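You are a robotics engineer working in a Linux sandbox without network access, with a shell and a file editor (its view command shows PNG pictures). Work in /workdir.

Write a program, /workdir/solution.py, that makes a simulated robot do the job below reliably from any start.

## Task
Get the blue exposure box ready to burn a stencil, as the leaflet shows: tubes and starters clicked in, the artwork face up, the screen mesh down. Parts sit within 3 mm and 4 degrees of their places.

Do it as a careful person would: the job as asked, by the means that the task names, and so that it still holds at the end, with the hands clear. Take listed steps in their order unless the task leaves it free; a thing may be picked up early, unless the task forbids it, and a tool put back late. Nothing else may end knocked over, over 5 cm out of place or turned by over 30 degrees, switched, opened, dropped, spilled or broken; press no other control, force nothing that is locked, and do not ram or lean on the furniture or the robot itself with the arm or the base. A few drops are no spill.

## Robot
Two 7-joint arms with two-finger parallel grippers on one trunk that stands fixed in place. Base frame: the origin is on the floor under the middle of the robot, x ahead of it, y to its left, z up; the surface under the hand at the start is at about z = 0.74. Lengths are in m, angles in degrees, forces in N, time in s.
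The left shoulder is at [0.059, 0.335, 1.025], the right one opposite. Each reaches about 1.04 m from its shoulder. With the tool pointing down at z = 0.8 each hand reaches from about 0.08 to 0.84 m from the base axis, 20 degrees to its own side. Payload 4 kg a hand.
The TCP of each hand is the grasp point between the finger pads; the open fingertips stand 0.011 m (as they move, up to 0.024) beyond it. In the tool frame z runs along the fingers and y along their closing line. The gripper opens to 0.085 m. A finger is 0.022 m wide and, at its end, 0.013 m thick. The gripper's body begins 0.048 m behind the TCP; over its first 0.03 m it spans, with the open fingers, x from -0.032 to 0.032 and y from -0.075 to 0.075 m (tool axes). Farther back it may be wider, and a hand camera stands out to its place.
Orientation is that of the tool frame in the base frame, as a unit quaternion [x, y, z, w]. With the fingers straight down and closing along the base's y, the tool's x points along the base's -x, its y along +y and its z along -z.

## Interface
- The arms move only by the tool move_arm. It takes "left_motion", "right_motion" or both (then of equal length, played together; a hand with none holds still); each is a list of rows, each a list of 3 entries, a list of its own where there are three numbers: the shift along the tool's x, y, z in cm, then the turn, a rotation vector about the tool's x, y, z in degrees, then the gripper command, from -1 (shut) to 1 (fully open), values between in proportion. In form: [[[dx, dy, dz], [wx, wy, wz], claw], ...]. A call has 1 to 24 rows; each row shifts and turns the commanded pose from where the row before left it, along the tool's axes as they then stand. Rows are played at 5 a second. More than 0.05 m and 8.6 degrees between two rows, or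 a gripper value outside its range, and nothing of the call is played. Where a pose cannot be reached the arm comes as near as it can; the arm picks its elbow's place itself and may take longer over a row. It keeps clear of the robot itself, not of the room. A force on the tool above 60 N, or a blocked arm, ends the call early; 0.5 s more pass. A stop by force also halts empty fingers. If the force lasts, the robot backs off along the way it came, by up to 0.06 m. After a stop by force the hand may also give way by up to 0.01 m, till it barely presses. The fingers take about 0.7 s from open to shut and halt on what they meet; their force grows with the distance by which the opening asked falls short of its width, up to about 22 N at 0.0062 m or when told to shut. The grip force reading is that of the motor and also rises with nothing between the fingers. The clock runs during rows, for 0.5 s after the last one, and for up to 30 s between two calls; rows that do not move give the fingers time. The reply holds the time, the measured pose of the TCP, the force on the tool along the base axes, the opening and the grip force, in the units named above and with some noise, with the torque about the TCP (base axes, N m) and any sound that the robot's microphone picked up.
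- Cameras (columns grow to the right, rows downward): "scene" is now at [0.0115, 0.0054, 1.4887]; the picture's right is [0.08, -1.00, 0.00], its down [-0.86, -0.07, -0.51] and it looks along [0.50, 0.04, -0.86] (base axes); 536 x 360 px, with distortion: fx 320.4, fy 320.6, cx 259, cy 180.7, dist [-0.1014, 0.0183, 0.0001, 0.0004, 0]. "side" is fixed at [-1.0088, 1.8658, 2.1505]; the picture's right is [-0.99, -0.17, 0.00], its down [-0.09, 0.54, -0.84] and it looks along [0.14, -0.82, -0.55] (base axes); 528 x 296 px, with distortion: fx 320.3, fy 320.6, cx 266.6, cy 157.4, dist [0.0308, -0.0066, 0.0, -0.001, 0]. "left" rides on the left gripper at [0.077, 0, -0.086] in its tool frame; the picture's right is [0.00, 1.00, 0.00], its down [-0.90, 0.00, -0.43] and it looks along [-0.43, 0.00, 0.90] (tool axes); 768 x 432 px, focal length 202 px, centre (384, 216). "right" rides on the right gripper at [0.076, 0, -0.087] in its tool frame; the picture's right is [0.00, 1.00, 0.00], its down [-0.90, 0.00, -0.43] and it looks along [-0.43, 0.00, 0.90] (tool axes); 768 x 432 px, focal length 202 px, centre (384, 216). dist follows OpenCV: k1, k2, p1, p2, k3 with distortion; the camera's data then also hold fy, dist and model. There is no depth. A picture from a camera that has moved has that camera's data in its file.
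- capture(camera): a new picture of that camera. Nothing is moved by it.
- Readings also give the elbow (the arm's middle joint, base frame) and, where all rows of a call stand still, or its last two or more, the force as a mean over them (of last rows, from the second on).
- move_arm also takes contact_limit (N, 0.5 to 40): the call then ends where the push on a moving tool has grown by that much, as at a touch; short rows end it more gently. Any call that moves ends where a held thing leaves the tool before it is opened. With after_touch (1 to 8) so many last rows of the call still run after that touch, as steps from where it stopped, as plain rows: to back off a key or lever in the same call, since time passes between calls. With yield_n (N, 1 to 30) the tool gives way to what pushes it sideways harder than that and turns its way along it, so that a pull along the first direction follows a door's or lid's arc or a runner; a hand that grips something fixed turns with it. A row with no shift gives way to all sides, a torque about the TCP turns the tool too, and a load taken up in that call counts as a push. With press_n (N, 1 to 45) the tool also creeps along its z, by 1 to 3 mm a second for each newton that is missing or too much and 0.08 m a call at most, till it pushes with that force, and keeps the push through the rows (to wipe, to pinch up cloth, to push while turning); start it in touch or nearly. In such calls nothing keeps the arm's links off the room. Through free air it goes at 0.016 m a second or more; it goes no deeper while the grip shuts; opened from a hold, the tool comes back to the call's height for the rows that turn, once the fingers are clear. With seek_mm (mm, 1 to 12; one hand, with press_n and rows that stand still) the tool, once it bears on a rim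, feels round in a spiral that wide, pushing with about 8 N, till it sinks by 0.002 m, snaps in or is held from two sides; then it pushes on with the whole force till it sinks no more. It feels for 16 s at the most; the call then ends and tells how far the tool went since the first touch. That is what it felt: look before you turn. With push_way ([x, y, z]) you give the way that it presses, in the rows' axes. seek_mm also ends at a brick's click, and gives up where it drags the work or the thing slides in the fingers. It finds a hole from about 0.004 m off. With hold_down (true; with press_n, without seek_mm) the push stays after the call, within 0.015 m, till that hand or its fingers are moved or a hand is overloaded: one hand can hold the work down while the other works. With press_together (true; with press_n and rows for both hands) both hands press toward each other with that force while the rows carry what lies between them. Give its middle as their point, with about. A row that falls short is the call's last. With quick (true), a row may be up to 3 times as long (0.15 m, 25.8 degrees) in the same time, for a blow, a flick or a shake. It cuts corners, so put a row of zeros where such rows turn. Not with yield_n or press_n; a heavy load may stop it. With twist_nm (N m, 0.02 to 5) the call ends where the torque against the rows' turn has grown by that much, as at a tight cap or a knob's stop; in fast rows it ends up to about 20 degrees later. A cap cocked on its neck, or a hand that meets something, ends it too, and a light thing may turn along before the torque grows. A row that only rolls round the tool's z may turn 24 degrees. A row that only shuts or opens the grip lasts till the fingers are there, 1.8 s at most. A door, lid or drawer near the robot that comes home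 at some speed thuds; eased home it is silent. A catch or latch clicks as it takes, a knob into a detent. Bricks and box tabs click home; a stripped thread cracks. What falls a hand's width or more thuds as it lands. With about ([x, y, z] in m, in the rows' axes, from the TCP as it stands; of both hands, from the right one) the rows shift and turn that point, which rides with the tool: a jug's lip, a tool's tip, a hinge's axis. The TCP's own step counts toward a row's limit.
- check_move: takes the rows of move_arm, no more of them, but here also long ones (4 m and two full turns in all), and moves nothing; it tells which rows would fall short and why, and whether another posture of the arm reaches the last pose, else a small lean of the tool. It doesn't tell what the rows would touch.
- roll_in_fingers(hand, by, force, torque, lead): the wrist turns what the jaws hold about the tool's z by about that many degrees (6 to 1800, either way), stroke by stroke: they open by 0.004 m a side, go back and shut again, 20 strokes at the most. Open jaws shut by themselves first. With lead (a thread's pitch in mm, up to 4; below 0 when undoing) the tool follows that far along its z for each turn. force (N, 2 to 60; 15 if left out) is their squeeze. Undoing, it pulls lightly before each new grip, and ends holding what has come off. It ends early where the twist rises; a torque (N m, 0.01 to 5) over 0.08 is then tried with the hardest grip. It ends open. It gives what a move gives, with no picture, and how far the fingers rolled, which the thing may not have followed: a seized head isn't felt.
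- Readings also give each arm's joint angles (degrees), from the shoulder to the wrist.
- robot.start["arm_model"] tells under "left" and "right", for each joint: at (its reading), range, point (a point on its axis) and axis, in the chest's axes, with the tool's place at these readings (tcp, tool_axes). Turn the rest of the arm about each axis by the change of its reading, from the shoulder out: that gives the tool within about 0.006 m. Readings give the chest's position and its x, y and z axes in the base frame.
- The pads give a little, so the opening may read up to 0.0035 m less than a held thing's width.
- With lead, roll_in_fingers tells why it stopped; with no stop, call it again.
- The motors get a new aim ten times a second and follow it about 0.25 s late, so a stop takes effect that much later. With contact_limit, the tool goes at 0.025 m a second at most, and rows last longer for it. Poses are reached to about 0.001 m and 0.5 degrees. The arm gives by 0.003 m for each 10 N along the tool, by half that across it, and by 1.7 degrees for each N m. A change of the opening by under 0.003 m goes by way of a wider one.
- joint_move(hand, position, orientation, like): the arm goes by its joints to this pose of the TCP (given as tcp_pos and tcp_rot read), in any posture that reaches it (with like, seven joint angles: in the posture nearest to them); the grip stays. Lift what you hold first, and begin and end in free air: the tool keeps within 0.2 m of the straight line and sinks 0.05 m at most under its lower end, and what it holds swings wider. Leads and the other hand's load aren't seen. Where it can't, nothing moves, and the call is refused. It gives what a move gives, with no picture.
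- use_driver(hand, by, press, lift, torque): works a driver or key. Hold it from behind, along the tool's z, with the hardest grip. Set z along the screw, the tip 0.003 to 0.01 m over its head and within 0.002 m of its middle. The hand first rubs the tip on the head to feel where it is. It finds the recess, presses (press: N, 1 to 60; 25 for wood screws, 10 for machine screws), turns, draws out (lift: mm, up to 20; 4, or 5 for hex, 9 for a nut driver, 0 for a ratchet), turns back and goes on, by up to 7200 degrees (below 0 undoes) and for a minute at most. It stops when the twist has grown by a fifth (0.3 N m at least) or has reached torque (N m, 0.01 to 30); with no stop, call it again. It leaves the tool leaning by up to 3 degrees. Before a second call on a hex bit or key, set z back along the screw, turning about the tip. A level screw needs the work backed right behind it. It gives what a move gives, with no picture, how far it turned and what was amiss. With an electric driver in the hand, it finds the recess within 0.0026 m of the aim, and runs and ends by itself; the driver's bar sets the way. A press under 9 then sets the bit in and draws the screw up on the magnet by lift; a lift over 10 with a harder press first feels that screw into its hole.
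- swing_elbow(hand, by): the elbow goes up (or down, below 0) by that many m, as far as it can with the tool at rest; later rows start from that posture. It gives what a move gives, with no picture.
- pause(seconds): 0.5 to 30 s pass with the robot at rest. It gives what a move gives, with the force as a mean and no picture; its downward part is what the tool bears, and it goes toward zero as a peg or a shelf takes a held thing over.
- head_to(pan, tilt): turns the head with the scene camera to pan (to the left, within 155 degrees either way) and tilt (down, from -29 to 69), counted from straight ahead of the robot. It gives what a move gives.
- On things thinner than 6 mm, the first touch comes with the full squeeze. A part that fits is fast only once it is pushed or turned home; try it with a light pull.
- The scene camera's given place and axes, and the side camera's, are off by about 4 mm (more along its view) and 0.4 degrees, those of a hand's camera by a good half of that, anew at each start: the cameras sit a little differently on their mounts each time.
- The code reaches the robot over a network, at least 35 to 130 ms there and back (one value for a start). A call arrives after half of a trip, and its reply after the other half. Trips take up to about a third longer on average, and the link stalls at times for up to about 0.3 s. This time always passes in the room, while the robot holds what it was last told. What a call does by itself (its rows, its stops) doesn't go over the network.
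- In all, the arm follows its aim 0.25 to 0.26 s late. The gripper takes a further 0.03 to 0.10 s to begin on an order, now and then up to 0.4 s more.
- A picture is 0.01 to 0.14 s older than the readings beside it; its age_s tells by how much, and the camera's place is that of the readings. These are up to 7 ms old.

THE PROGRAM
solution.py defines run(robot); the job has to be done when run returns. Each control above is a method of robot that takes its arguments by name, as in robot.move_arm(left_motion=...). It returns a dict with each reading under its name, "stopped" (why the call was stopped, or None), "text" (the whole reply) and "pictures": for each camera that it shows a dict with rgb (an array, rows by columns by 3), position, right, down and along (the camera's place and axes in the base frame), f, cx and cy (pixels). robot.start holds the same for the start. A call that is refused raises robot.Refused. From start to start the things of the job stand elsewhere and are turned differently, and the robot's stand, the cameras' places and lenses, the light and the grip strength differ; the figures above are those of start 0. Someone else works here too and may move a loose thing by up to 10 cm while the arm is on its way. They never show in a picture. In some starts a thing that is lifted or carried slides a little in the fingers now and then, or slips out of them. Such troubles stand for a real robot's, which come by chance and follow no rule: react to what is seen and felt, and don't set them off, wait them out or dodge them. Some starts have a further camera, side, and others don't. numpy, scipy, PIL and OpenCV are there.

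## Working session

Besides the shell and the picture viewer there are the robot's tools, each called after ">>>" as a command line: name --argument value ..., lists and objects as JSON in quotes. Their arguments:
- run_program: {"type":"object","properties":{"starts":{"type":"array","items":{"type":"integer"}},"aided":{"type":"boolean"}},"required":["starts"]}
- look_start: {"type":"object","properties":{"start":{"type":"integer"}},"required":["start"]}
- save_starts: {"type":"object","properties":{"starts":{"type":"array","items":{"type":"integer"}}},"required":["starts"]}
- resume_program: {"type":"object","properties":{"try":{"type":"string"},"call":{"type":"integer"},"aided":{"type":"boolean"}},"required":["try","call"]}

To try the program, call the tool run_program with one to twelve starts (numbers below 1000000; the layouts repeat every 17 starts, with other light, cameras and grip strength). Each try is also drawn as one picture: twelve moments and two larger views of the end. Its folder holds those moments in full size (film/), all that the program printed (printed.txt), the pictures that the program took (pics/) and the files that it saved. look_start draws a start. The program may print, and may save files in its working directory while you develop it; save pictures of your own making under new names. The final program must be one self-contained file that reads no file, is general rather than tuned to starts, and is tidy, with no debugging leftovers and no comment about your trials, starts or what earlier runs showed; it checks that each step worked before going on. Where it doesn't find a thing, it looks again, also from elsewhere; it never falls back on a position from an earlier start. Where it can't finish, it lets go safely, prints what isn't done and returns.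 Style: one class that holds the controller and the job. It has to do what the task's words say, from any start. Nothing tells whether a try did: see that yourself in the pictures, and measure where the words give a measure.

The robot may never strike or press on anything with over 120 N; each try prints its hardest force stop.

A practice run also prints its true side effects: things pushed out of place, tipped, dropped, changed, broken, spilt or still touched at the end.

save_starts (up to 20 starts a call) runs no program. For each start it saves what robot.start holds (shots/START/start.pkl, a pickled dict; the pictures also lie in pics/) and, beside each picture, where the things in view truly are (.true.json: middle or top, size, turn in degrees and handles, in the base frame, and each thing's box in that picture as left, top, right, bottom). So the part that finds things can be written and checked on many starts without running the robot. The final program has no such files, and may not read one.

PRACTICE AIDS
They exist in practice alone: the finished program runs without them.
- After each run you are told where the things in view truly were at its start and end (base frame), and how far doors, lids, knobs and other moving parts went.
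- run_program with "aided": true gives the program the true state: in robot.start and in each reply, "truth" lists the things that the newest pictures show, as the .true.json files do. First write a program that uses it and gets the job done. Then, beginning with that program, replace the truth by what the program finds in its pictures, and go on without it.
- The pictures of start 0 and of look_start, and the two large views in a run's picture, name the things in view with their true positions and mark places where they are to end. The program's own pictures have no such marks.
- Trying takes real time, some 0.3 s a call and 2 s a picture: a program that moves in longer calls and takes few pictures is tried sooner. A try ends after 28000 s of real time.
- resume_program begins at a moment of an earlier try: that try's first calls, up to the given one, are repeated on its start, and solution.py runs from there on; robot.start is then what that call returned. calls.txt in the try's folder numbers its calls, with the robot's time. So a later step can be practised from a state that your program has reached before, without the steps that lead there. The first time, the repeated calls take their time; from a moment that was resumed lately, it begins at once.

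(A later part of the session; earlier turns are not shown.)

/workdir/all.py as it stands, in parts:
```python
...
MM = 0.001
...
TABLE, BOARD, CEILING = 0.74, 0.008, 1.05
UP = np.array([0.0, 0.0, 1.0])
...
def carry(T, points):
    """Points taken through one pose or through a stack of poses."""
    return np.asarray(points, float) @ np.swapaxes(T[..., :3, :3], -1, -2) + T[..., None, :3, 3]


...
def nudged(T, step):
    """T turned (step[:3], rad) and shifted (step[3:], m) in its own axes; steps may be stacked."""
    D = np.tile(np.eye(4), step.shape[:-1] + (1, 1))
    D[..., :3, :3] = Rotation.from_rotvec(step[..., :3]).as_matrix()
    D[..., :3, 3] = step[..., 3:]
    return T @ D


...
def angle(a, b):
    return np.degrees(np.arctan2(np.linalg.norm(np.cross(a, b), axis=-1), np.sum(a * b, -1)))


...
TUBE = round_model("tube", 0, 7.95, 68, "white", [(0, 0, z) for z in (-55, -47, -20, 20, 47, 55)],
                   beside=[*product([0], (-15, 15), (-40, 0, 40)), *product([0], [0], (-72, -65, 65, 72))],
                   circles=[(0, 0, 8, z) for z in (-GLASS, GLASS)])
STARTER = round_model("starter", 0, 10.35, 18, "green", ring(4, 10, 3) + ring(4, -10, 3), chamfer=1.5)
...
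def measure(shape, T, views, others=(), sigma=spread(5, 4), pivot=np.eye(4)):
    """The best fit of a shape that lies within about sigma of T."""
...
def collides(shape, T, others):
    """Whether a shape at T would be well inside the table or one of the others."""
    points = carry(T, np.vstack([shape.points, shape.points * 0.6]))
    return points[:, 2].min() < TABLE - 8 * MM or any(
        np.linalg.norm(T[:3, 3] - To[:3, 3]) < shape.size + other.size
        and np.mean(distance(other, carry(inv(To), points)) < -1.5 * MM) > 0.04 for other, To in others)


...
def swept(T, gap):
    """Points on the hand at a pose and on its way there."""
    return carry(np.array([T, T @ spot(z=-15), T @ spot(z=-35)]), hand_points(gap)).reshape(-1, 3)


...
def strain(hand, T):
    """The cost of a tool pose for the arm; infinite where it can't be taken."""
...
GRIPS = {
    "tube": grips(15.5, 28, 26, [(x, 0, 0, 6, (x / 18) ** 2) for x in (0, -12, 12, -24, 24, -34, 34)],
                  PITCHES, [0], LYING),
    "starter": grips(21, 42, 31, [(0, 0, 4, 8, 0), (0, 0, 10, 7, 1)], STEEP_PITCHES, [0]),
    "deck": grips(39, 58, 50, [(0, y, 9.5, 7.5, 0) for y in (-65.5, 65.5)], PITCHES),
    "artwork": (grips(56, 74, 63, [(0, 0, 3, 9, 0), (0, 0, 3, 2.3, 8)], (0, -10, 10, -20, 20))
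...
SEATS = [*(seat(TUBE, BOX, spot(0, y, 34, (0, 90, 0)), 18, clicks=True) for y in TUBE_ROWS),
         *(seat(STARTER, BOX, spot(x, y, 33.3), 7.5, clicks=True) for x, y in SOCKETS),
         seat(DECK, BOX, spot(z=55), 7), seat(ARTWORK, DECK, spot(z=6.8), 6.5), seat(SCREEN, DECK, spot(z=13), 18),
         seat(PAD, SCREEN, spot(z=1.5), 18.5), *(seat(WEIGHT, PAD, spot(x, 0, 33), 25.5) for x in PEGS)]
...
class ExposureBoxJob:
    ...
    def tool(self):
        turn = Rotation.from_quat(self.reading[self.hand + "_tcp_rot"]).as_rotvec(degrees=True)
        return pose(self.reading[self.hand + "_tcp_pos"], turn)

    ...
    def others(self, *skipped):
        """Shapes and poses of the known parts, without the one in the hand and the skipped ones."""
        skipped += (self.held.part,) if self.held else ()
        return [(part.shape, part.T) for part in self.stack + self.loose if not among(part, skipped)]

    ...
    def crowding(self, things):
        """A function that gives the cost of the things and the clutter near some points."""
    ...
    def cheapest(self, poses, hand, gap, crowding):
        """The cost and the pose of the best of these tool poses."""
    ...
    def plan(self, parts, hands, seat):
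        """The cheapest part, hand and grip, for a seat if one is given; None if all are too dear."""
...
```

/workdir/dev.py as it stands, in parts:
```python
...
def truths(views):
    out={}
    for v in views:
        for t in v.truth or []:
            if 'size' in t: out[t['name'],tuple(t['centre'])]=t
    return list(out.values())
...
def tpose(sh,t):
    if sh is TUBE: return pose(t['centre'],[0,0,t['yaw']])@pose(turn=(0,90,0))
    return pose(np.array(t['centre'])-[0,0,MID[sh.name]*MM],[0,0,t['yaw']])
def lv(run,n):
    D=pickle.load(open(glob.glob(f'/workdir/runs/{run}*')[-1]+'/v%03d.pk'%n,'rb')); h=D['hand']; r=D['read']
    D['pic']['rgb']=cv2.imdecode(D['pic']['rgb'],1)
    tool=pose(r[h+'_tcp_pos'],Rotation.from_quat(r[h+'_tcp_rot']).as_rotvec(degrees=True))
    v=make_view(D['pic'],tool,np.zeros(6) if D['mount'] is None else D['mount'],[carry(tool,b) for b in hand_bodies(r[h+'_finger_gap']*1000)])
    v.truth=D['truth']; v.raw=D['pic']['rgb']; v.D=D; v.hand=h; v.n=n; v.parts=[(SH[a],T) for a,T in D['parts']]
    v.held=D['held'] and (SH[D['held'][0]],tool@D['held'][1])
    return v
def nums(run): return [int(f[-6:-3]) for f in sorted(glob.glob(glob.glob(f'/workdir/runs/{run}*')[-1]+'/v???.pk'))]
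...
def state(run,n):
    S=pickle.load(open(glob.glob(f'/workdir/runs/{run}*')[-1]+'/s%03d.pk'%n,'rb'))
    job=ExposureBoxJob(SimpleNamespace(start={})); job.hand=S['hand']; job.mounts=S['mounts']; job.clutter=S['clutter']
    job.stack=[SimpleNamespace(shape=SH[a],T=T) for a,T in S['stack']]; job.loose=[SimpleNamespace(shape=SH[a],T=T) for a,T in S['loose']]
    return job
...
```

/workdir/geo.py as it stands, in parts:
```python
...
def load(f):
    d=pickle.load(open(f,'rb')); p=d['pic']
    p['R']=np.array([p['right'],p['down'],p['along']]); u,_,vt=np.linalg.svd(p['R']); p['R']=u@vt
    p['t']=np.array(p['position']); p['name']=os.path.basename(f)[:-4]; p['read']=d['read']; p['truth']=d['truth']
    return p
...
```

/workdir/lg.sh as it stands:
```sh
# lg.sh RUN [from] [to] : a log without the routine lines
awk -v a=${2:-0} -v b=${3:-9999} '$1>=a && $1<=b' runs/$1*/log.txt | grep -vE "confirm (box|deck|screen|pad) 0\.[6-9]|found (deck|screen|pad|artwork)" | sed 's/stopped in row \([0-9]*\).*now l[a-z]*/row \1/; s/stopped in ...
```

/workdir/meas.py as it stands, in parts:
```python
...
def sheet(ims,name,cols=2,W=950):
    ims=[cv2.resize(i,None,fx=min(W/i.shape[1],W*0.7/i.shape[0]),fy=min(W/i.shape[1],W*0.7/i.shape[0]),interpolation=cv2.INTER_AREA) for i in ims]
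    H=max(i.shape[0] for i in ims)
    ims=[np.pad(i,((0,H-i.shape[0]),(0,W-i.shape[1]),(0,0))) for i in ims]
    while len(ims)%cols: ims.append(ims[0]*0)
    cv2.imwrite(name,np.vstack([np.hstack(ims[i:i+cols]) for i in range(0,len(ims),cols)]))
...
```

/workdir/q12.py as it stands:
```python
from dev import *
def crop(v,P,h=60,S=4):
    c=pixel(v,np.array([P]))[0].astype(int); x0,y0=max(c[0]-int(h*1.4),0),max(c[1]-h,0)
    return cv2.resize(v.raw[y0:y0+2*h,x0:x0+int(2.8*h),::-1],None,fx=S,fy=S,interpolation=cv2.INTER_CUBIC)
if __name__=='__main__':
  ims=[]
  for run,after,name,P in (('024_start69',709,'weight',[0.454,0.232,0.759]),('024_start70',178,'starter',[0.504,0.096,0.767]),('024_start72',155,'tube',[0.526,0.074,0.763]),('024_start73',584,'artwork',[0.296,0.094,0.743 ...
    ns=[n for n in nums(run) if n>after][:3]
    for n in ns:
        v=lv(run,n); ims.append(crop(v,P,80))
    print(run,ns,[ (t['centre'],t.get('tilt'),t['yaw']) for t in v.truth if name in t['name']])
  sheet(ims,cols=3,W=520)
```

View /workdir/v/a.png

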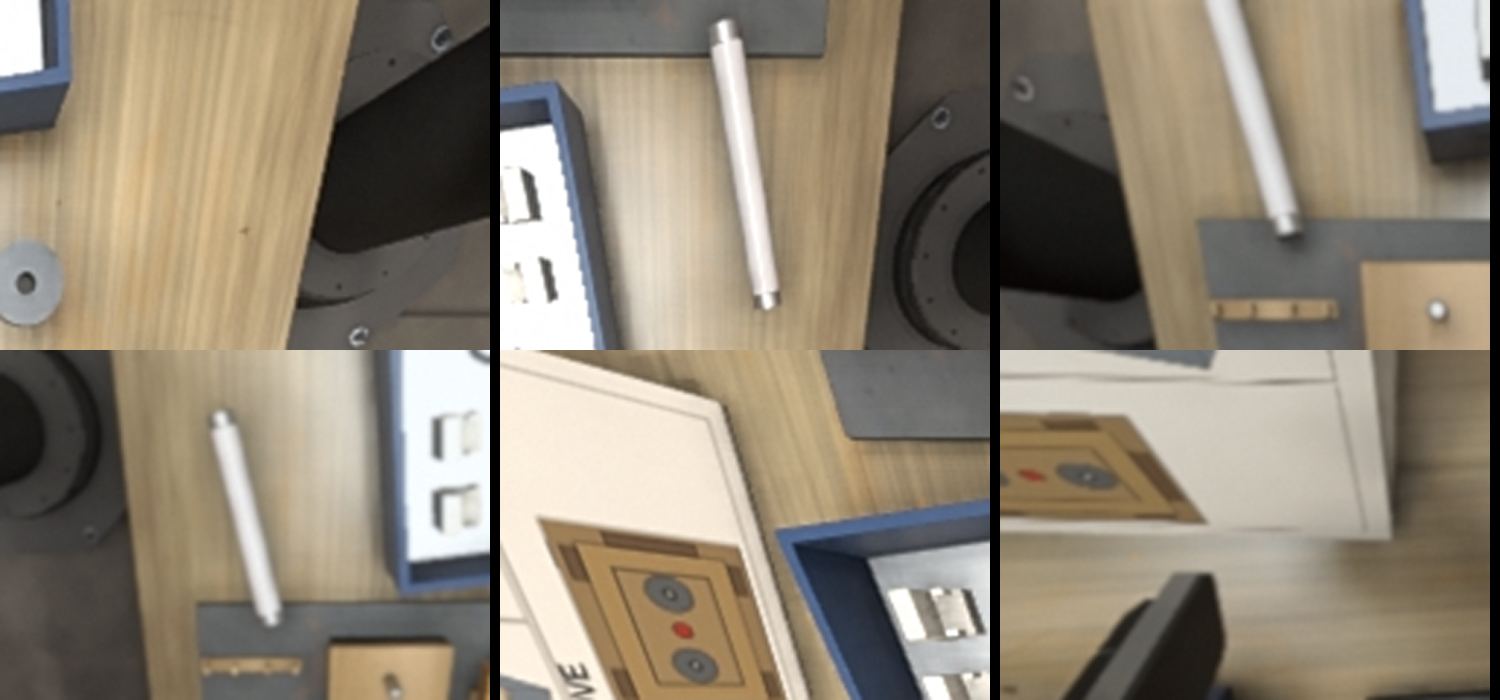

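```bash
cd /workdir; cat > q19.py <<'E'
from q12 import *
run='027_start75'; ns=[n for n in nums(run) if n<78]
M=pickle.load(open(f'runs/{run}/s077.pk','rb'))['mounts']
V=[lv(run,n) for n in ns[:12:2]]
for v in V: v.T=nudged(v.given,M[v.hand])
job=state(run,77); oth=[(p.shape,p.T) for p in job.stack+job.loose if not p.shape.round]
for x in [t for t in truths(V) if 'tube' in t['name']]:
    m=measure(TUBE,tpose(TUBE,x),V,oth); print((m.T[:3,3]-x['centre'])*1000,m.T[2,2],(carry(m.T,TUBE.points)[:,2].min()-TABLE)*1000,collides(TUBE,m.T,[]),[(s.name,collides(TUBE,m.T,[(s,T)])) for s,T in oth])
E
python q19.py; head -8 runs/027_start75/log.txt; grep -h "found tube" runs/0{15,16,23,24,27}*/log.txt | awk '{print $4}' | sort -n | uniq -c | tr '\n' ';'; echo; grep -h "found tube" runs/0{13,14,15,16,23,24,27}*/log.txt | sed 's/.*found tube//; s/e(/ /; s/)//; s/[][]//g' | awk '{e=sqrt($7*$7+$8*$8); if(e>20) print "FALSE",$0; else if($1<0.42 || $9<-3.5) print "low",$0}' | sort | uniq | head -70
```

```text
[-0.69  0.15 -3.52] 0.13990884452017627 -8.883022091453086 True [('box', np.True_), ('deck', np.True_), ('screen', np.True_), ('pad', np.True_), ('artwork', np.True_)]
[-0.25  1.82  1.14] -0.0952062820215936 2.758566329038925 False [('box', False), ('deck', False), ('screen', False), ('pad', False), ('artwork', False)]
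  3 joint_move [  5.  13. -22.  88.   5.  80. 152.]
 12 joint_move [-20.  18.   4.  84.  -1.  78.  72.]
 43 stack box 0.48 e(-2.0 2.7 0.7)
 59 mount left [-0.0 0.1 -0.1|0.8 -0.7 -2.2]
 77 mount right [-0.1 0.0 0.3|0.8 1.3 -1.9]
 77 found deck 0.79 [0.67 0.49 0.76] up 1.00 e(1.7 -0.8 0.9)
 77 found screen 0.77 [ 0.66 -0.21  0.76] up 1.00 e(-0.5 2.1 0.5)
 77 found pad 0.76 [ 0.53 -0.17  0.75] up 1.00 e(-0.4 1.4 2.4)
      1 0.35;      2 0.38;      7 0.39;      2 0.40;      3 0.41;      1 0.42;      6 0.43;      4 0.44;      3 0.45;      2 0.46;      4 0.47;      6 0.48;      8 0.49;      6 0.50;      3 0.51;      3 0.52;      1 0.53;      8 0.54;      6 0.55;      2 0.56;      5 0.57;      4 0.58;      1 0.59;      6 0.60;      2 0.61;      1 0.62;      2 0.64;      1 0.65;      1 0.75;      1 0.80;
FALSE  0.35  0.7  -0.28  0.75 up 0.04  148.8 -182.7 5.8
FALSE  0.39  0.77 -0.21  0.75 up 0.04  105.3 -67.7 -118.3
FALSE  0.39  0.8  -0.04  0.75 up 0.03  372.4 -10.5 0.3
FALSE  0.40  0.77 -0.21  0.75 up 0.01  107.0 -68.2 -122.7
FALSE  0.41  0.77 -0.21  0.75 up 0.02  107.1 -68.0 -122.7
FALSE  0.41  0.77 -0.21  0.75 up 0.02  107.5 -68.2 -124.3
FALSE  0.43  0.8  -0.03  0.75 up 0.04  176.3 -30.4 -22.1
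FALSE  0.44  0.8  -0.03  0.75 up 0.06  176.1 -30.4 -21.2
FALSE  0.44  0.8  -0.03  0.75 up 0.14  175.2 -29.9 -19.6
FALSE  0.45  0.8  -0.03  0.76 up 0.13  174.6 -29.9 -18.4
low  0.38  0.41 -0.38  0.75 up -0.01  0.6 -0.5 0.1
low  0.38  0.45 -0.27  0.76 up 0.00  0.6 1.3 0.5
low  0.39  0.31 -0.49  0.75 up -0.11  4.5 1.2 0.9
low  0.39  0.38 -0.17  0.75 up 0.01  1.1 -0.0 -1.6
low  0.39  0.41 -0.38  0.75 up -0.00  2.2 0.2 -0.6
low  0.39  0.49 -0.03  0.75 up -0.07  0.9 -2.2 0.5
low  0.39  0.52 -0.09  0.75 up 0.09  0.6 -2.3 -0.8
low  0.39  0.55 -0.1   0.76  -0.9 4.0 10.7
low  0.40  0.56 -0.04  0.75 up 0.00  -0.3 1.2 -0.9
low  0.41  0.38 -0.17  0.75 up 0.01  1.2 0.6 -1.3
low  0.41  0.41 -0.38  0.75  0.5 1.2 -0.9
low  0.44  0.56 -0.04  0.75  1.2 -1.5 -1.9
low  0.46  0.38 -0.15  0.74 up 0.02  -1.4 -1.0 -4.5
low  0.46  0.6  -0.05  0.75  0.2 0.4 0.4
low  0.48  0.58 -0.06  0.74 up -0.04  1.0 -1.2 -4.0
low  0.49  0.43 -0.02  0.75  -1.2 0.2 -0.1
low  0.50  0.36 -0.15  0.75  -1.7 -1.3 -2.1
low  0.50  0.55 -0.1   0.75  -0.8 -1.7 -2.1
low  0.51  0.33 -0.17  0.76  -0.2 1.0 -0.8
low  0.51  0.39 -0.32  0.76  -0.7 -1.2 0.5
low  0.52  0.3  -0.16  0.76  -0.9 -0.6 -0.9
low  0.52  0.41 -0.17  0.76  -0.7 -1.7 -2.3
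low  0.53  0.56 -0.22  0.76  1.0 0.5 -1.4
low  0.54  0.52 -0.09  0.74  0.3 -0.2 -3.9
low  0.54  0.52 -0.38  0.75  0.7 0.0 0.1
low  0.56  0.47 -0.18  0.76  -1.8 -1.1 -2.0
low  0.58  0.54 -0.34  0.76  -0.8 -0.8 2.4
low  0.59  0.56 -0.35  0.75  0.5 -1.7 -1.4
low  0.61  0.48 -0.34  0.76  -0.3 -0.2 0.8
low  0.62  0.48 -0.23  0.76  -0.4 1.1 -0.9
```

```bash
cd /workdir; cat > q20.py <<'E'
from q12 import *
ims=[]
for run,ns in (('027_start76',[303,341,364,366,376,382,389]),('026_start70',[225,236,241,247]),('027_start76',[290])):
  for n in ns:
    n=min(nums(run),key=lambda k:abs(k-n)); v=lv(run,n)
    P=v.held[1][:3,3] if v.held else min([T for s,T in v.parts if s is STARTER],key=lambda T:np.linalg.norm(T[:3,3]-v.tool[:3,3]))[:3,3]
    im=crop(v,P,32,8); ims.append(np.clip(255*(im/255.)**0.6,0,255).astype(np.uint8))
sheet(ims,cols=4,W=400)
E
python q20.py
```

```text
(no output)
```

View /workdir/v/a.png

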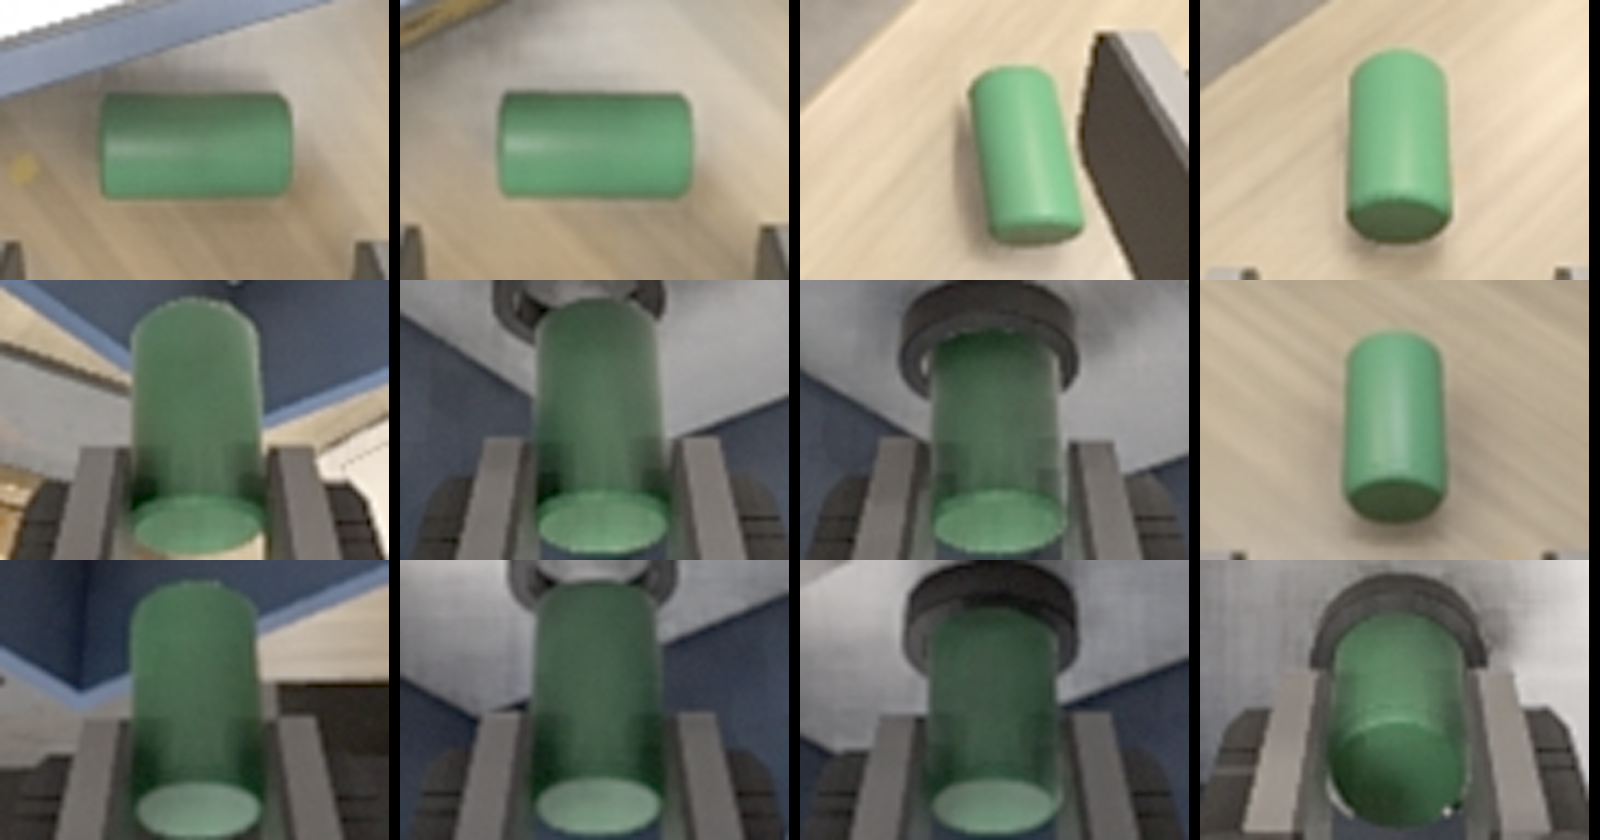

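```bash
cd /workdir; W=190 sh lg.sh 027_start77 276 277;  W=190 sh lg.sh 027_start77 308 345 | head -14; echo ...; W=190 sh lg.sh 027_start77 357 376; echo ...;  W=190 sh lg.sh 027_start77 471 560 | head -30; echo; echo == 78;  W=190 sh lg.sh 027_start78 336 345;  W=190 sh lg.sh 027_start78 433 506 | grep -v held;  W=190 sh lg.sh 027_start78 572 600
```

```text
276  confirm starter 0.69 241 [-2.5 -1.2 -0.2|0.5 -0.5 -0.5] e(1.0 -0.1 -0.3)
276 CHECK starter 1.0 mm 3.0 deg [ 0.3 -0.5 -0.8] [ 0.3 -0.5] True
276 plan starter right 62.8 [-0.02  0.    0.03] gc 6.1 tilt 48 roll 83
276 stroke right 0.0 [-0.95 -0.32  0.  ] 0.017 tilt 0 roll -13
308  rolled [-31.6 -11.5   0.1]
309 plan starter right 20.2 [-0.01  0.    0.03] gc 3.2 tilt 59 roll 82
313    swing [-38  49 -58 133  40   4  38] [-27  39 -40 133 -77  14 153]
319  confirm starter 0.67 267 [0.5 0.2 0.0|0.2 0.1 -1.0] e(0.7 -0.8 1.0)
319 plan starter right 23.3 [-0.01  0.    0.03] gc 3.2 tilt 59 roll 81
322  confirm starter 0.74 394 [-0.1 -0.5 -0.0|0.3 -0.0 0.1] e(0.7 -0.7 0.7)
326  at grip False [-0.0 -0.2 0.1|0.3 1.1 1.5]
328  gap 20.7
330 DROPPED starter
332 LOST at [ 0.43 -0.08  0.85] gap 0.0
332 SETBACK the starter slipped out of the fingers
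341    swing [ 67  27  42  96 -20  64 -51] [ 64  26  37  96 -17  63 -54]
343    swing [ 69  29  44  94 -22  66 -85] [  48   25   12   93   -6   62 -100]
345 found starter 0.81 [ 0.42 -0.09  0.75] up 0.03 e(0.6 0.3 0.6)
...
357  rolled [-27.1 -19.5  -0.2]
358 plan starter right 32.0 [-0.01  0.    0.03] gc 3.2 tilt 58 roll 98
360    swing [-14  34 -42 128  16  10  41] [ 13  27  -5 128 -63  20 118]
365  confirm starter 0.71 269 [0.8 -0.5 -0.3|0.5 0.6 -1.1] e(1.8 -0.1 0.7)
365 plan starter right 67.8 [-0.02  0.    0.03] gc 6.1 tilt 44 roll 94
367  confirm starter 0.78 394 [-0.2 -0.1 0.1|-0.3 0.1 0.2] e(1.7 0.0 1.0)
371  at grip False [0.2 -0.5 0.0|0.1 0.1 -0.9]
372     > {'cl': 4} row 3 F [-1.2, -0.1, -0.2]
373  gap 0.0
375 plan starter right 70.8 [-0.02  0.    0.03] gc 6.1 tilt 44 roll 94
375 stroke right 0.0 [-0.81 -0.59  0.  ] 0.017 tilt 0 roll 2
...
471 SETBACK the starter didn't go into its seat
476    swing [  99   39   45  128   59   16 -126] [  82   34   20  127   76   30 -142]
478     > {'cl': 4} row 18 F [0.1, -0.2, 0.9]
497 found starter 0.76 [ 0.39 -0.1   0.75] up 0.05 e(0.9 0.0 1.1)
497 plan starter right 34.8 [-0.01  0.    0.03] gc 3.2 tilt 57 roll -86
502  confirm starter 0.70 266 [0.0 -0.6 -1.9|0.6 0.2 1.4] e(-0.2 0.9 0.6)
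502 plan starter right 37.1 [-0.01  0.    0.03] gc 3.2 tilt 57 roll -87
504  confirm starter 0.75 394 [-0.1 0.7 0.0|-0.3 -0.1 0.0] e(-0.2 1.0 0.9)
508  at grip False [-0.0 0.1 -0.0|1.5 0.7 -0.2]
509  gap 20.7
516    swing [ 73  56  50  67 155 -66 -62] [ 67  52  35  66 170 -63 -72]
518    swing [ 78  53  48  78 159 -44 -42] [ 73  50  38  78 172 -42 -52]
520   held 0.79 [-0.1 0.1 -0.0|0.7 0.2 -0.0] | 0.79 0.87  72 tp(0.2 0.5 1.1) tilt 178
521    swing [ 74  50  39  81 170 -37 -46] [ 72  49  36  81 175 -37 -50]
526     > {} right hand out of reach, approached as far as the arm can: row 9 (row 9: joint 5, 7 at its end (1 is at the sh F [-0.6, 0.1, 0.2] J [  43   67    5   26  173 -104  176]
527     > {} right hand out of reach, approached as far as the arm can: row 1 (row 1: joint 5, 7 at its end (1 is at the sh F [-0.2, -0.6, -1.1] J [  43   66    5   26  173 -104  176]
528     > {} right hand out of reach, approached as far as the arm can: row 1 (row 1: joint 5, 7 at its end (1 is at the sh F [-0.4, 0.0, -0.5] J [  43   67    5   26  173 -104  176]
529     > {} right hand out of reach, approached as far as the arm can: row 1 (row 1: joint 5, 7 at its end (1 is at the sh F [0.2, 0.4, -0.3] J [  43   67    6   24  173 -105  176]
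529 SETBACK the right arm didn't get where it was sent
532    swing [ 66  46  41  78 153 -66  74] [ 59  44  28  78 162 -64  66]
534    swing [ 62  53  43  68 150 -85  13] [ 53  49  24  68 163 -81   3]
538     > {} right hand out of reach, approached as far as the arm can: row 8 (row 8: joint 4 at its end (1 is at the shoul F [0.1, -0.6, -0.7] J [ -11   68  -86  145  125   74 -108]
539    swing [ -11   68  -86  145  125   74 -108] [  -9   53  -71  145  133   58 -121]
540     > {} right hand out of reach, approached as far as the arm can: row 1 (row 1: joint 4 at its end (1 is at the shoul F [0.0, 0.3, -0.5] J [  -8   68  -86  145  124   78 -112]
541    swing [  -8   68  -86  145  124   78 -112] [  -6   53  -71  145  131   61 -124]
542     > {} right hand out of reach, approached as far as the arm can: row 1 (row 1: joint 4 at its end (1 is at the shoul F [0.8, -0.5, -0.3] J [  -5   69  -86  145  123   84 -116]
543    swing [  -5   69  -86  145  123   84 -116] [  -2   53  -70  145  129   66 -128]
544     > {} right hand out of reach, approached as far as the arm can: row 2 (row 2: joint 4 at its end (1 is at the shoul F [-0.5, 0.5, -0.3] J [   3   74  -86  145  122   97 -123]
545     > {'cl': 4} right hand out of reach, approached as far as the arm can: row 5 (row 5: joint 4 at its end (1 is at the shoul F [0.0, -1.9, 0.6] J [   4   80  -86  145  125  102 -122]
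547     > {} heard: thud F [-0.9, 0.5, 0.1]

== 78
336 found starter 0.64 [ 0.43 -0.32  0.76] up -0.10 e(0.1 -0.6 1.9)
336 plan starter right 19.1 [-0.01  0.    0.03] gc 3.2 tilt 55 roll 46
339    swing [ 61  -8  62 145  14   3 -16] [ 61  -8  62 145  14   3 -16]
340     > {} right hand out of reach, approached as far as the arm can: row 1 (row 1: joint 4 at its end (1 is at the shoul F [-0.8, -0.4, -0.9] J [ 63  -8  63 145  14   3 -15]
341    swing [ 63  -8  63 145  14   3 -15] [ 63  -8  63 145  14   3 -15]
343     > {} right hand out of reach, approached as far as the arm can: row 2 (row 2: joint 4 at its end (1 is at the shoul F [-0.4, 1.6, -0.6] J [-60  19 -27 145 -88  36 136]
343 SETBACK the right arm didn't get where it was sent
433 stack box 0.73 e(0.4 0.7 0.4)
433 found weight 0.80 [0.46 0.54 0.75] up 1.00 e(0.1 -0.6 0.3)
433 found weight 0.78 [0.32 0.11 0.75] up 1.00 e(0.9 -1.0 1.3)
433 found starter 0.61 [ 0.43 -0.32  0.76] up -0.04 e(-0.7 0.1 -0.9)
433 plan starter right 31.7 [-0.02  0.    0.03] gc 6.1 tilt 44 roll 44
440  confirm starter 0.67 267 [-3.6 4.5 2.4|-2.5 -0.5 -0.5] e(-0.3 -0.7 1.6)
440 plan starter right 29.5 [0.02 0.   0.03] gc 6.1 tilt 41 roll -133
444    swing [ 35  37  61 116 -38  53  -7] [  7  26  17 115  -9  42 -37]
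448  confirm starter 0.64 392 [-0.1 -0.7 -0.0|0.3 -0.1 0.1] e(-0.3 -0.7 1.3)
452  at grip False [-0.0 0.1 0.1|0.4 1.0 1.1]
454  gap 20.4
475  hover [-0.1 -0.4 -0.0|1.7 0.0 -0.0] tilt 45 roll 59
476     > {'cl': 4} row 3 F [0.6, -1.7, 1.5]
476  down True False h 12.0 [0.2 -0.1 -0.2|9.7 0.3 -7.3]
477  in seat 12.4 mm 0.3 deg h 12.3
488  hover [-0.1 0.0 -0.1|0.0 0.2 0.0] tilt 56 roll 59
489     > {'cl': 4} row 7 F [-0.1, -0.6, 0.9]
489  down True False h 2.9 [0.0 0.1 -0.2|1.9 -0.1 -2.1]
490  press False h 2.4
491  in seat 2.7 mm 0.8 deg h 2.7
502  hover [-0.2 0.0 0.0|-0.1 0.1 0.3] tilt 56 roll 59
503     > {'cl': 4} row 8 F [-0.4, -0.7, 1.1]
503  down True False h 3.7 [0.2 0.5 -0.1|2.7 0.9 -2.2]
504  press False h 2.9
505 LOST at [0.5  0.07 0.79] gap 0.1
505 SETBACK the starter slipped out of the fingers
572 ASIDE [ 0.31 -0.02  0.76] 2.0
577     > {'cl': 4} row 18 F [0.4, 0.0, 0.4]
580 plan starter left 22.5 [-0.01  0.    0.02] gc 2.2 tilt 60 roll 101
582     > {} left hand out of reach, approached as far as the arm can: row 6 (row 6: joint 4 at its end (1 is at the should F [-0.4, 0.4, -0.8] J [  6  70 -86 145 -58 -79  81]
583    swing [  6  70 -86 145 -58 -79  81] [  9  55 -70 145 -51 -61  68]
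584     > {} left hand out of reach, approached as far as the arm can: row 2 (row 2: joint 4 at its end (1 is at the should F [0.3, -0.4, -0.3] J [ 12  72 -86 145 -59 -87  73]
585    swing [ 12  72 -86 145 -59 -87  73] [ 13  61 -75 145 -56 -75  66]
587    swing [  42   66  -68  139  -72 -104   29] [ 54  49 -44 139 -72 -79  22]
588 SETBACK the left arm didn't get where it was sent
590    swing [ 62  49 -43 127 -92 -87  22] [ 87  39  -8 128 -97 -62  24]
594    swing [ 104  -49   57  113 -132  -82  162] [  94  -38   63  113 -142  -71  174]
596    swing [ 110  -57   62  100 -127  -99  176] [ 110  -57   62  100 -127  -99  176]
597     > {} left hand out of reach, approached as far as the arm can: row 3 (row 3: joint 6, 7 at its end (1 is at the sho F [-0.1, -0.2, -0.1] J [ 118  -68   53   94 -118 -117  176]
598    swing [ 118  -68   53   94 -118 -117  176] [ 118  -68   53   94 -118 -117  176]
599 SETBACK the left arm didn't get where it was sent
599 END real 1905 s, sim 1148.8 elbows (0.594, 393) (0.6672, 599)
```

```bash
cd /workdir
cat ik.py; echo ----; cat sw.py; W=170 sh lg.sh 027_start80 320 350
```

```text
import pickle,numpy as np
from scipy.spatial.transform import Rotation as R
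M=pickle.load(open('/workdir/shots/0/start.pkl','rb'))['arm_model']; CH=np.array([0,0,1.0246])
def fk(h,q):
    m=M[h]; Rm=np.eye(3); t=np.zeros(3); P=[];A=[]
    for a,p,d in zip(np.array(m['axis']),np.array(m['point']),np.radians(np.array(q)-m['at'])):
        P.append(Rm@p+t+CH); A.append(Rm@a)
        r=R.from_rotvec(a*d).as_matrix(); t=Rm@(p-r@p)+t; Rm=Rm@r
    T=np.eye(4); T[:3,3]=Rm@m['tcp']+t+CH; T[:3,:3]=Rm@np.array(m['tool_axes']).T
    return T,np.array(P),np.array(A)
def follow(h,q,poses,w=np.ones(7),damp=1e-4):
    q=np.array(q,float); out=[]; lo,hi=np.array(M[h]['range']).T
    for G in poses:
        for _ in range(6):
            T,P,A=fk(h,q); J=np.vstack([A.T*0.3,np.cross(A,T[:3,3]-P).T])*w
            e=np.r_[R.from_matrix(G[:3,:3]@T[:3,:3].T).as_rotvec()*0.3,G[:3,3]-T[:3,3]]
            d=w*(J.T@np.linalg.solve(J@J.T+damp*np.eye(6),e)); d/=max(1,np.abs(d).max()/0.1)
            q=np.clip(q+np.degrees(d),lo,hi)
        out.append(q)
    return np.array(out)
----
import sys,glob,pickle,numpy as np
from scipy.spatial.transform import Rotation
np.set_printoptions(precision=2,suppress=True,linewidth=200)
def swivel(r,h):
    S=np.array([0.059,0.335*(1 if h=='left' else -1),1.025]); z=Rotation.from_quat(r[h+'_tcp_rot']).as_matrix()[:,2]
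    W=np.array(r[h+'_tcp_pos'])-0.3095*z-S; n=np.cross([0,0,1],W); n/=np.linalg.norm(n)
    return (np.array(r[h+'_elbow'])-S)@n,np.hypot(*W[:2]),W[2]
if __name__=='__main__':
  for d in sorted(glob.glob(f'/workdir/runs/{sys.argv[1]}*')):
    out=[]
    for f in sorted(glob.glob(d+'/v*.pk')):
        D=pickle.load(open(f,'rb')); h=D['hand']; r=D['read']; s=swivel(r,h)
        out.append((int(f[-6:-3]),h[0],s,r[h+'_joint angles'],r[h+'_elbow'],r[h+'_tcp_pos']))
    if len(sys.argv)>2:
        for n,h,s,J,E,P in out:
            if int(sys.argv[2])<=n<=int(sys.argv[3]): print(n,h,np.array(s),np.round(J).astype(int),np.array(E),np.array(P))
    else:
        m=max(out,key=lambda o:abs(o[2][0])); print(d[-11:],'max side %.2f at %d%s'%(m[2][0],m[0],m[1]),np.round(m[3]).astype(int),'p90 %.2f'%np.percentile([abs(o[2][0]) for o in out],90),'minJ2 %d'%min(o[3][1] for o in out))
320 stack box 0.69 e(1.3 0.3 -0.5)
320 found weight 0.72 [0.58 0.14 0.75] up 1.00 e(-0.4 0.7 2.7)
320 found weight 0.57 [0.25 0.16 0.75] up 1.00 e(2.2 -0.5 3.2)
320 found starter 0.86 [ 0.51 -0.52  0.76] up 1.00 e(0.9 1.1 0.5)
320 found tube 0.49 [ 0.38 -0.15  0.74] up 0.01 e(0.2 -0.5 -2.8)
320 found starter 0.62 [ 0.43 -0.13  0.75] up 0.01 e(0.8 0.8 -0.7)
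320 plan tube right 84.6 [-0.02  0.   -0.01] gc 1.4 tilt 25 roll -43
320 stroke right 3.3 [-0.26 -0.96  0.  ] 0.014 tilt 0 roll 45
325  confirm tube 0.60 231 [0.2 0.3 2.6|-2.3 0.1 -0.9] e(1.3 0.1 -0.7)
325 stroke right 3.4 [-0.26 -0.96  0.  ] 0.014 tilt 0 roll 45
330     > {'cl': 2} row 6 F [0.5, -0.3, -0.1]
330  on top True [0.0 0.3 0.3|0.2 0.9 -0.5]
331  rolled [ -8.3 -27.   -1.1]
332 plan tube left 81.9 [-0.02  0.    0.  ] gc 0.4 tilt 12 roll 42
332 stroke right 6.4 [-0.26 -0.96  0.  ] 0.011 tilt 0 roll -44
337  confirm tube 0.60 304 [-2.2 1.8 -1.6|-3.8 -5.3 0.3] e(1.0 -0.0 0.3)
337 stroke right 1.6 [-0.22 -0.98  0.  ] 0.017 tilt 0 roll 48
343     > {'cl': 2} row 6 F [-0.3, -0.5, 0.7]
343  on top True [-0.3 0.4 0.0|-0.6 0.3 0.5]
344  rolled [ -7.6 -34.   -5.3]
345 stroke right 1.6 [0.22 0.98 0.  ] 0.017 tilt 0 roll 52
349  confirm tube 0.24 278 [3.3 1.4 -1.7|-4.5 -3.0 0.4] e(-1.1 -7.0 3.0)
349 SETBACK the tube isn't where it was
```

```bash
cd /workdir; cat > q21.py <<'E'
from q12 import *
run='027_start80'; ims=[]
for n in (216,219,323,325,349,385):
    n=min(nums(run),key=lambda k:abs(k-n)); v=lv(run,n); ims.append(crop(v,[0.38,-0.15,0.748],90,3))
sheet(ims,cols=3,W=500)
E
python q21.py
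```

```text
(no output)
```

View /workdir/v/a.png

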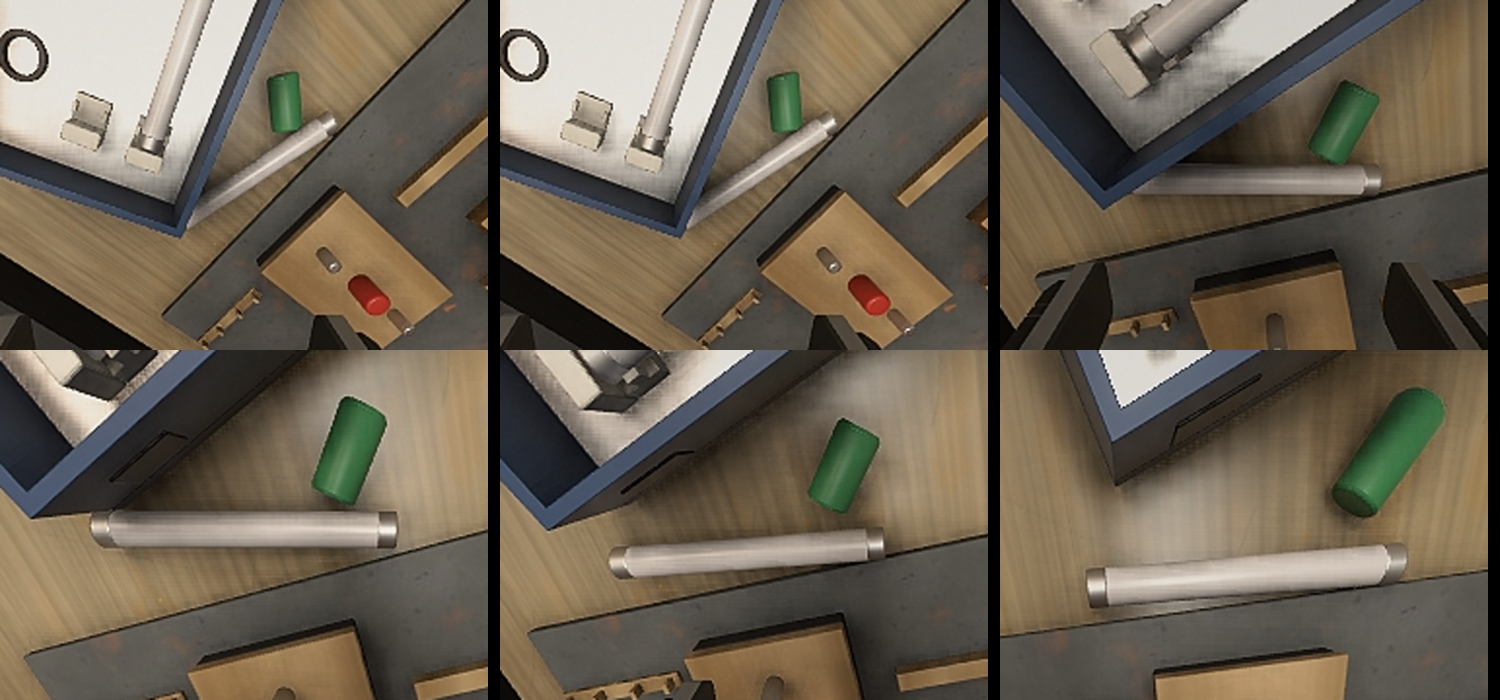

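```bash
cd /workdir; ls runs/027_start80/s*.pk | tr '\n' ' '; cat > q22.py <<'E'
from dev import *
import dev
for st in (363,404):
    job=state('027_start80',st); seat=SEATS[1]; part=[p for p in job.loose if p.shape is TUBE][0]; print(part.T[:3,3],part.T[:3,2])
    oth=job.others(); cr=job.crowding(oth); R=[]
    for grip in GRIPS['tube']:
        poses=part.T@TUBE.twins@grip.T; foot=carry(part.T,TUBE.points)[:,2].min(); floor=TABLE+BOARD*(foot>TABLE+BOARD-2.5*MM)
        low=carry(poses,grip.tips)[...,2].min(1)
        c,T=job.cheapest(poses[low>min(floor,foot)-0.5*MM],'right',grip.opening,cr); R.append((c+grip.cost,T,grip))
    for c,T,g in sorted(R,key=first)[:3]:
        P=swept(T,g.opening); base=job.crowding([])(P)
        print('%.0f'%c,g.T[:3,3],'tilt %.0f strain %.0f clutter %.0f'%(angle(T[:3,2],-UP),strain('right',T),base),[(s.name,round(job.crowding([(s,X)])(P)-base)) for s,X in oth if job.crowding([(s,X)])(P)-base>0.5])
E
python q22.py
```

```text
runs/027_start80/s155.pk runs/027_start80/s191.pk runs/027_start80/s320.pk runs/027_start80/s363.pk runs/027_start80/s404.pk runs/027_start80/s446.pk [ 0.38 -0.16  0.75] [-0.99  0.14  0.01]
83 [-0.02  0.   -0.01] tilt 12 strain 5 clutter 0 [('box', 23), ('pad', 53), ('tube', 1)]
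85 [-0.02  0.    0.01] tilt 12 strain 7 clutter 0 [('box', 23), ('pad', 53), ('tube', 1)]
126 [-0.02  0.    0.02] tilt 16 strain 1 clutter 0 [('box', 4), ('pad', 119), ('tube', 1)]
[ 0.38 -0.17  0.75] [-1.    0.07  0.01]
91 [-0.02  0.   -0.  ] tilt 12 strain 7 clutter 0 [('box', 48), ('pad', 35), ('tube', 1)]
100 [-0.02  0.    0.  ] tilt 12 strain 4 clutter 0 [('box', 48), ('pad', 47), ('tube', 1)]
126 [-0.02  0.   -0.01] tilt 15 strain 1 clutter 0 [('box', 120), ('pad', 3), ('tube', 1)]
```

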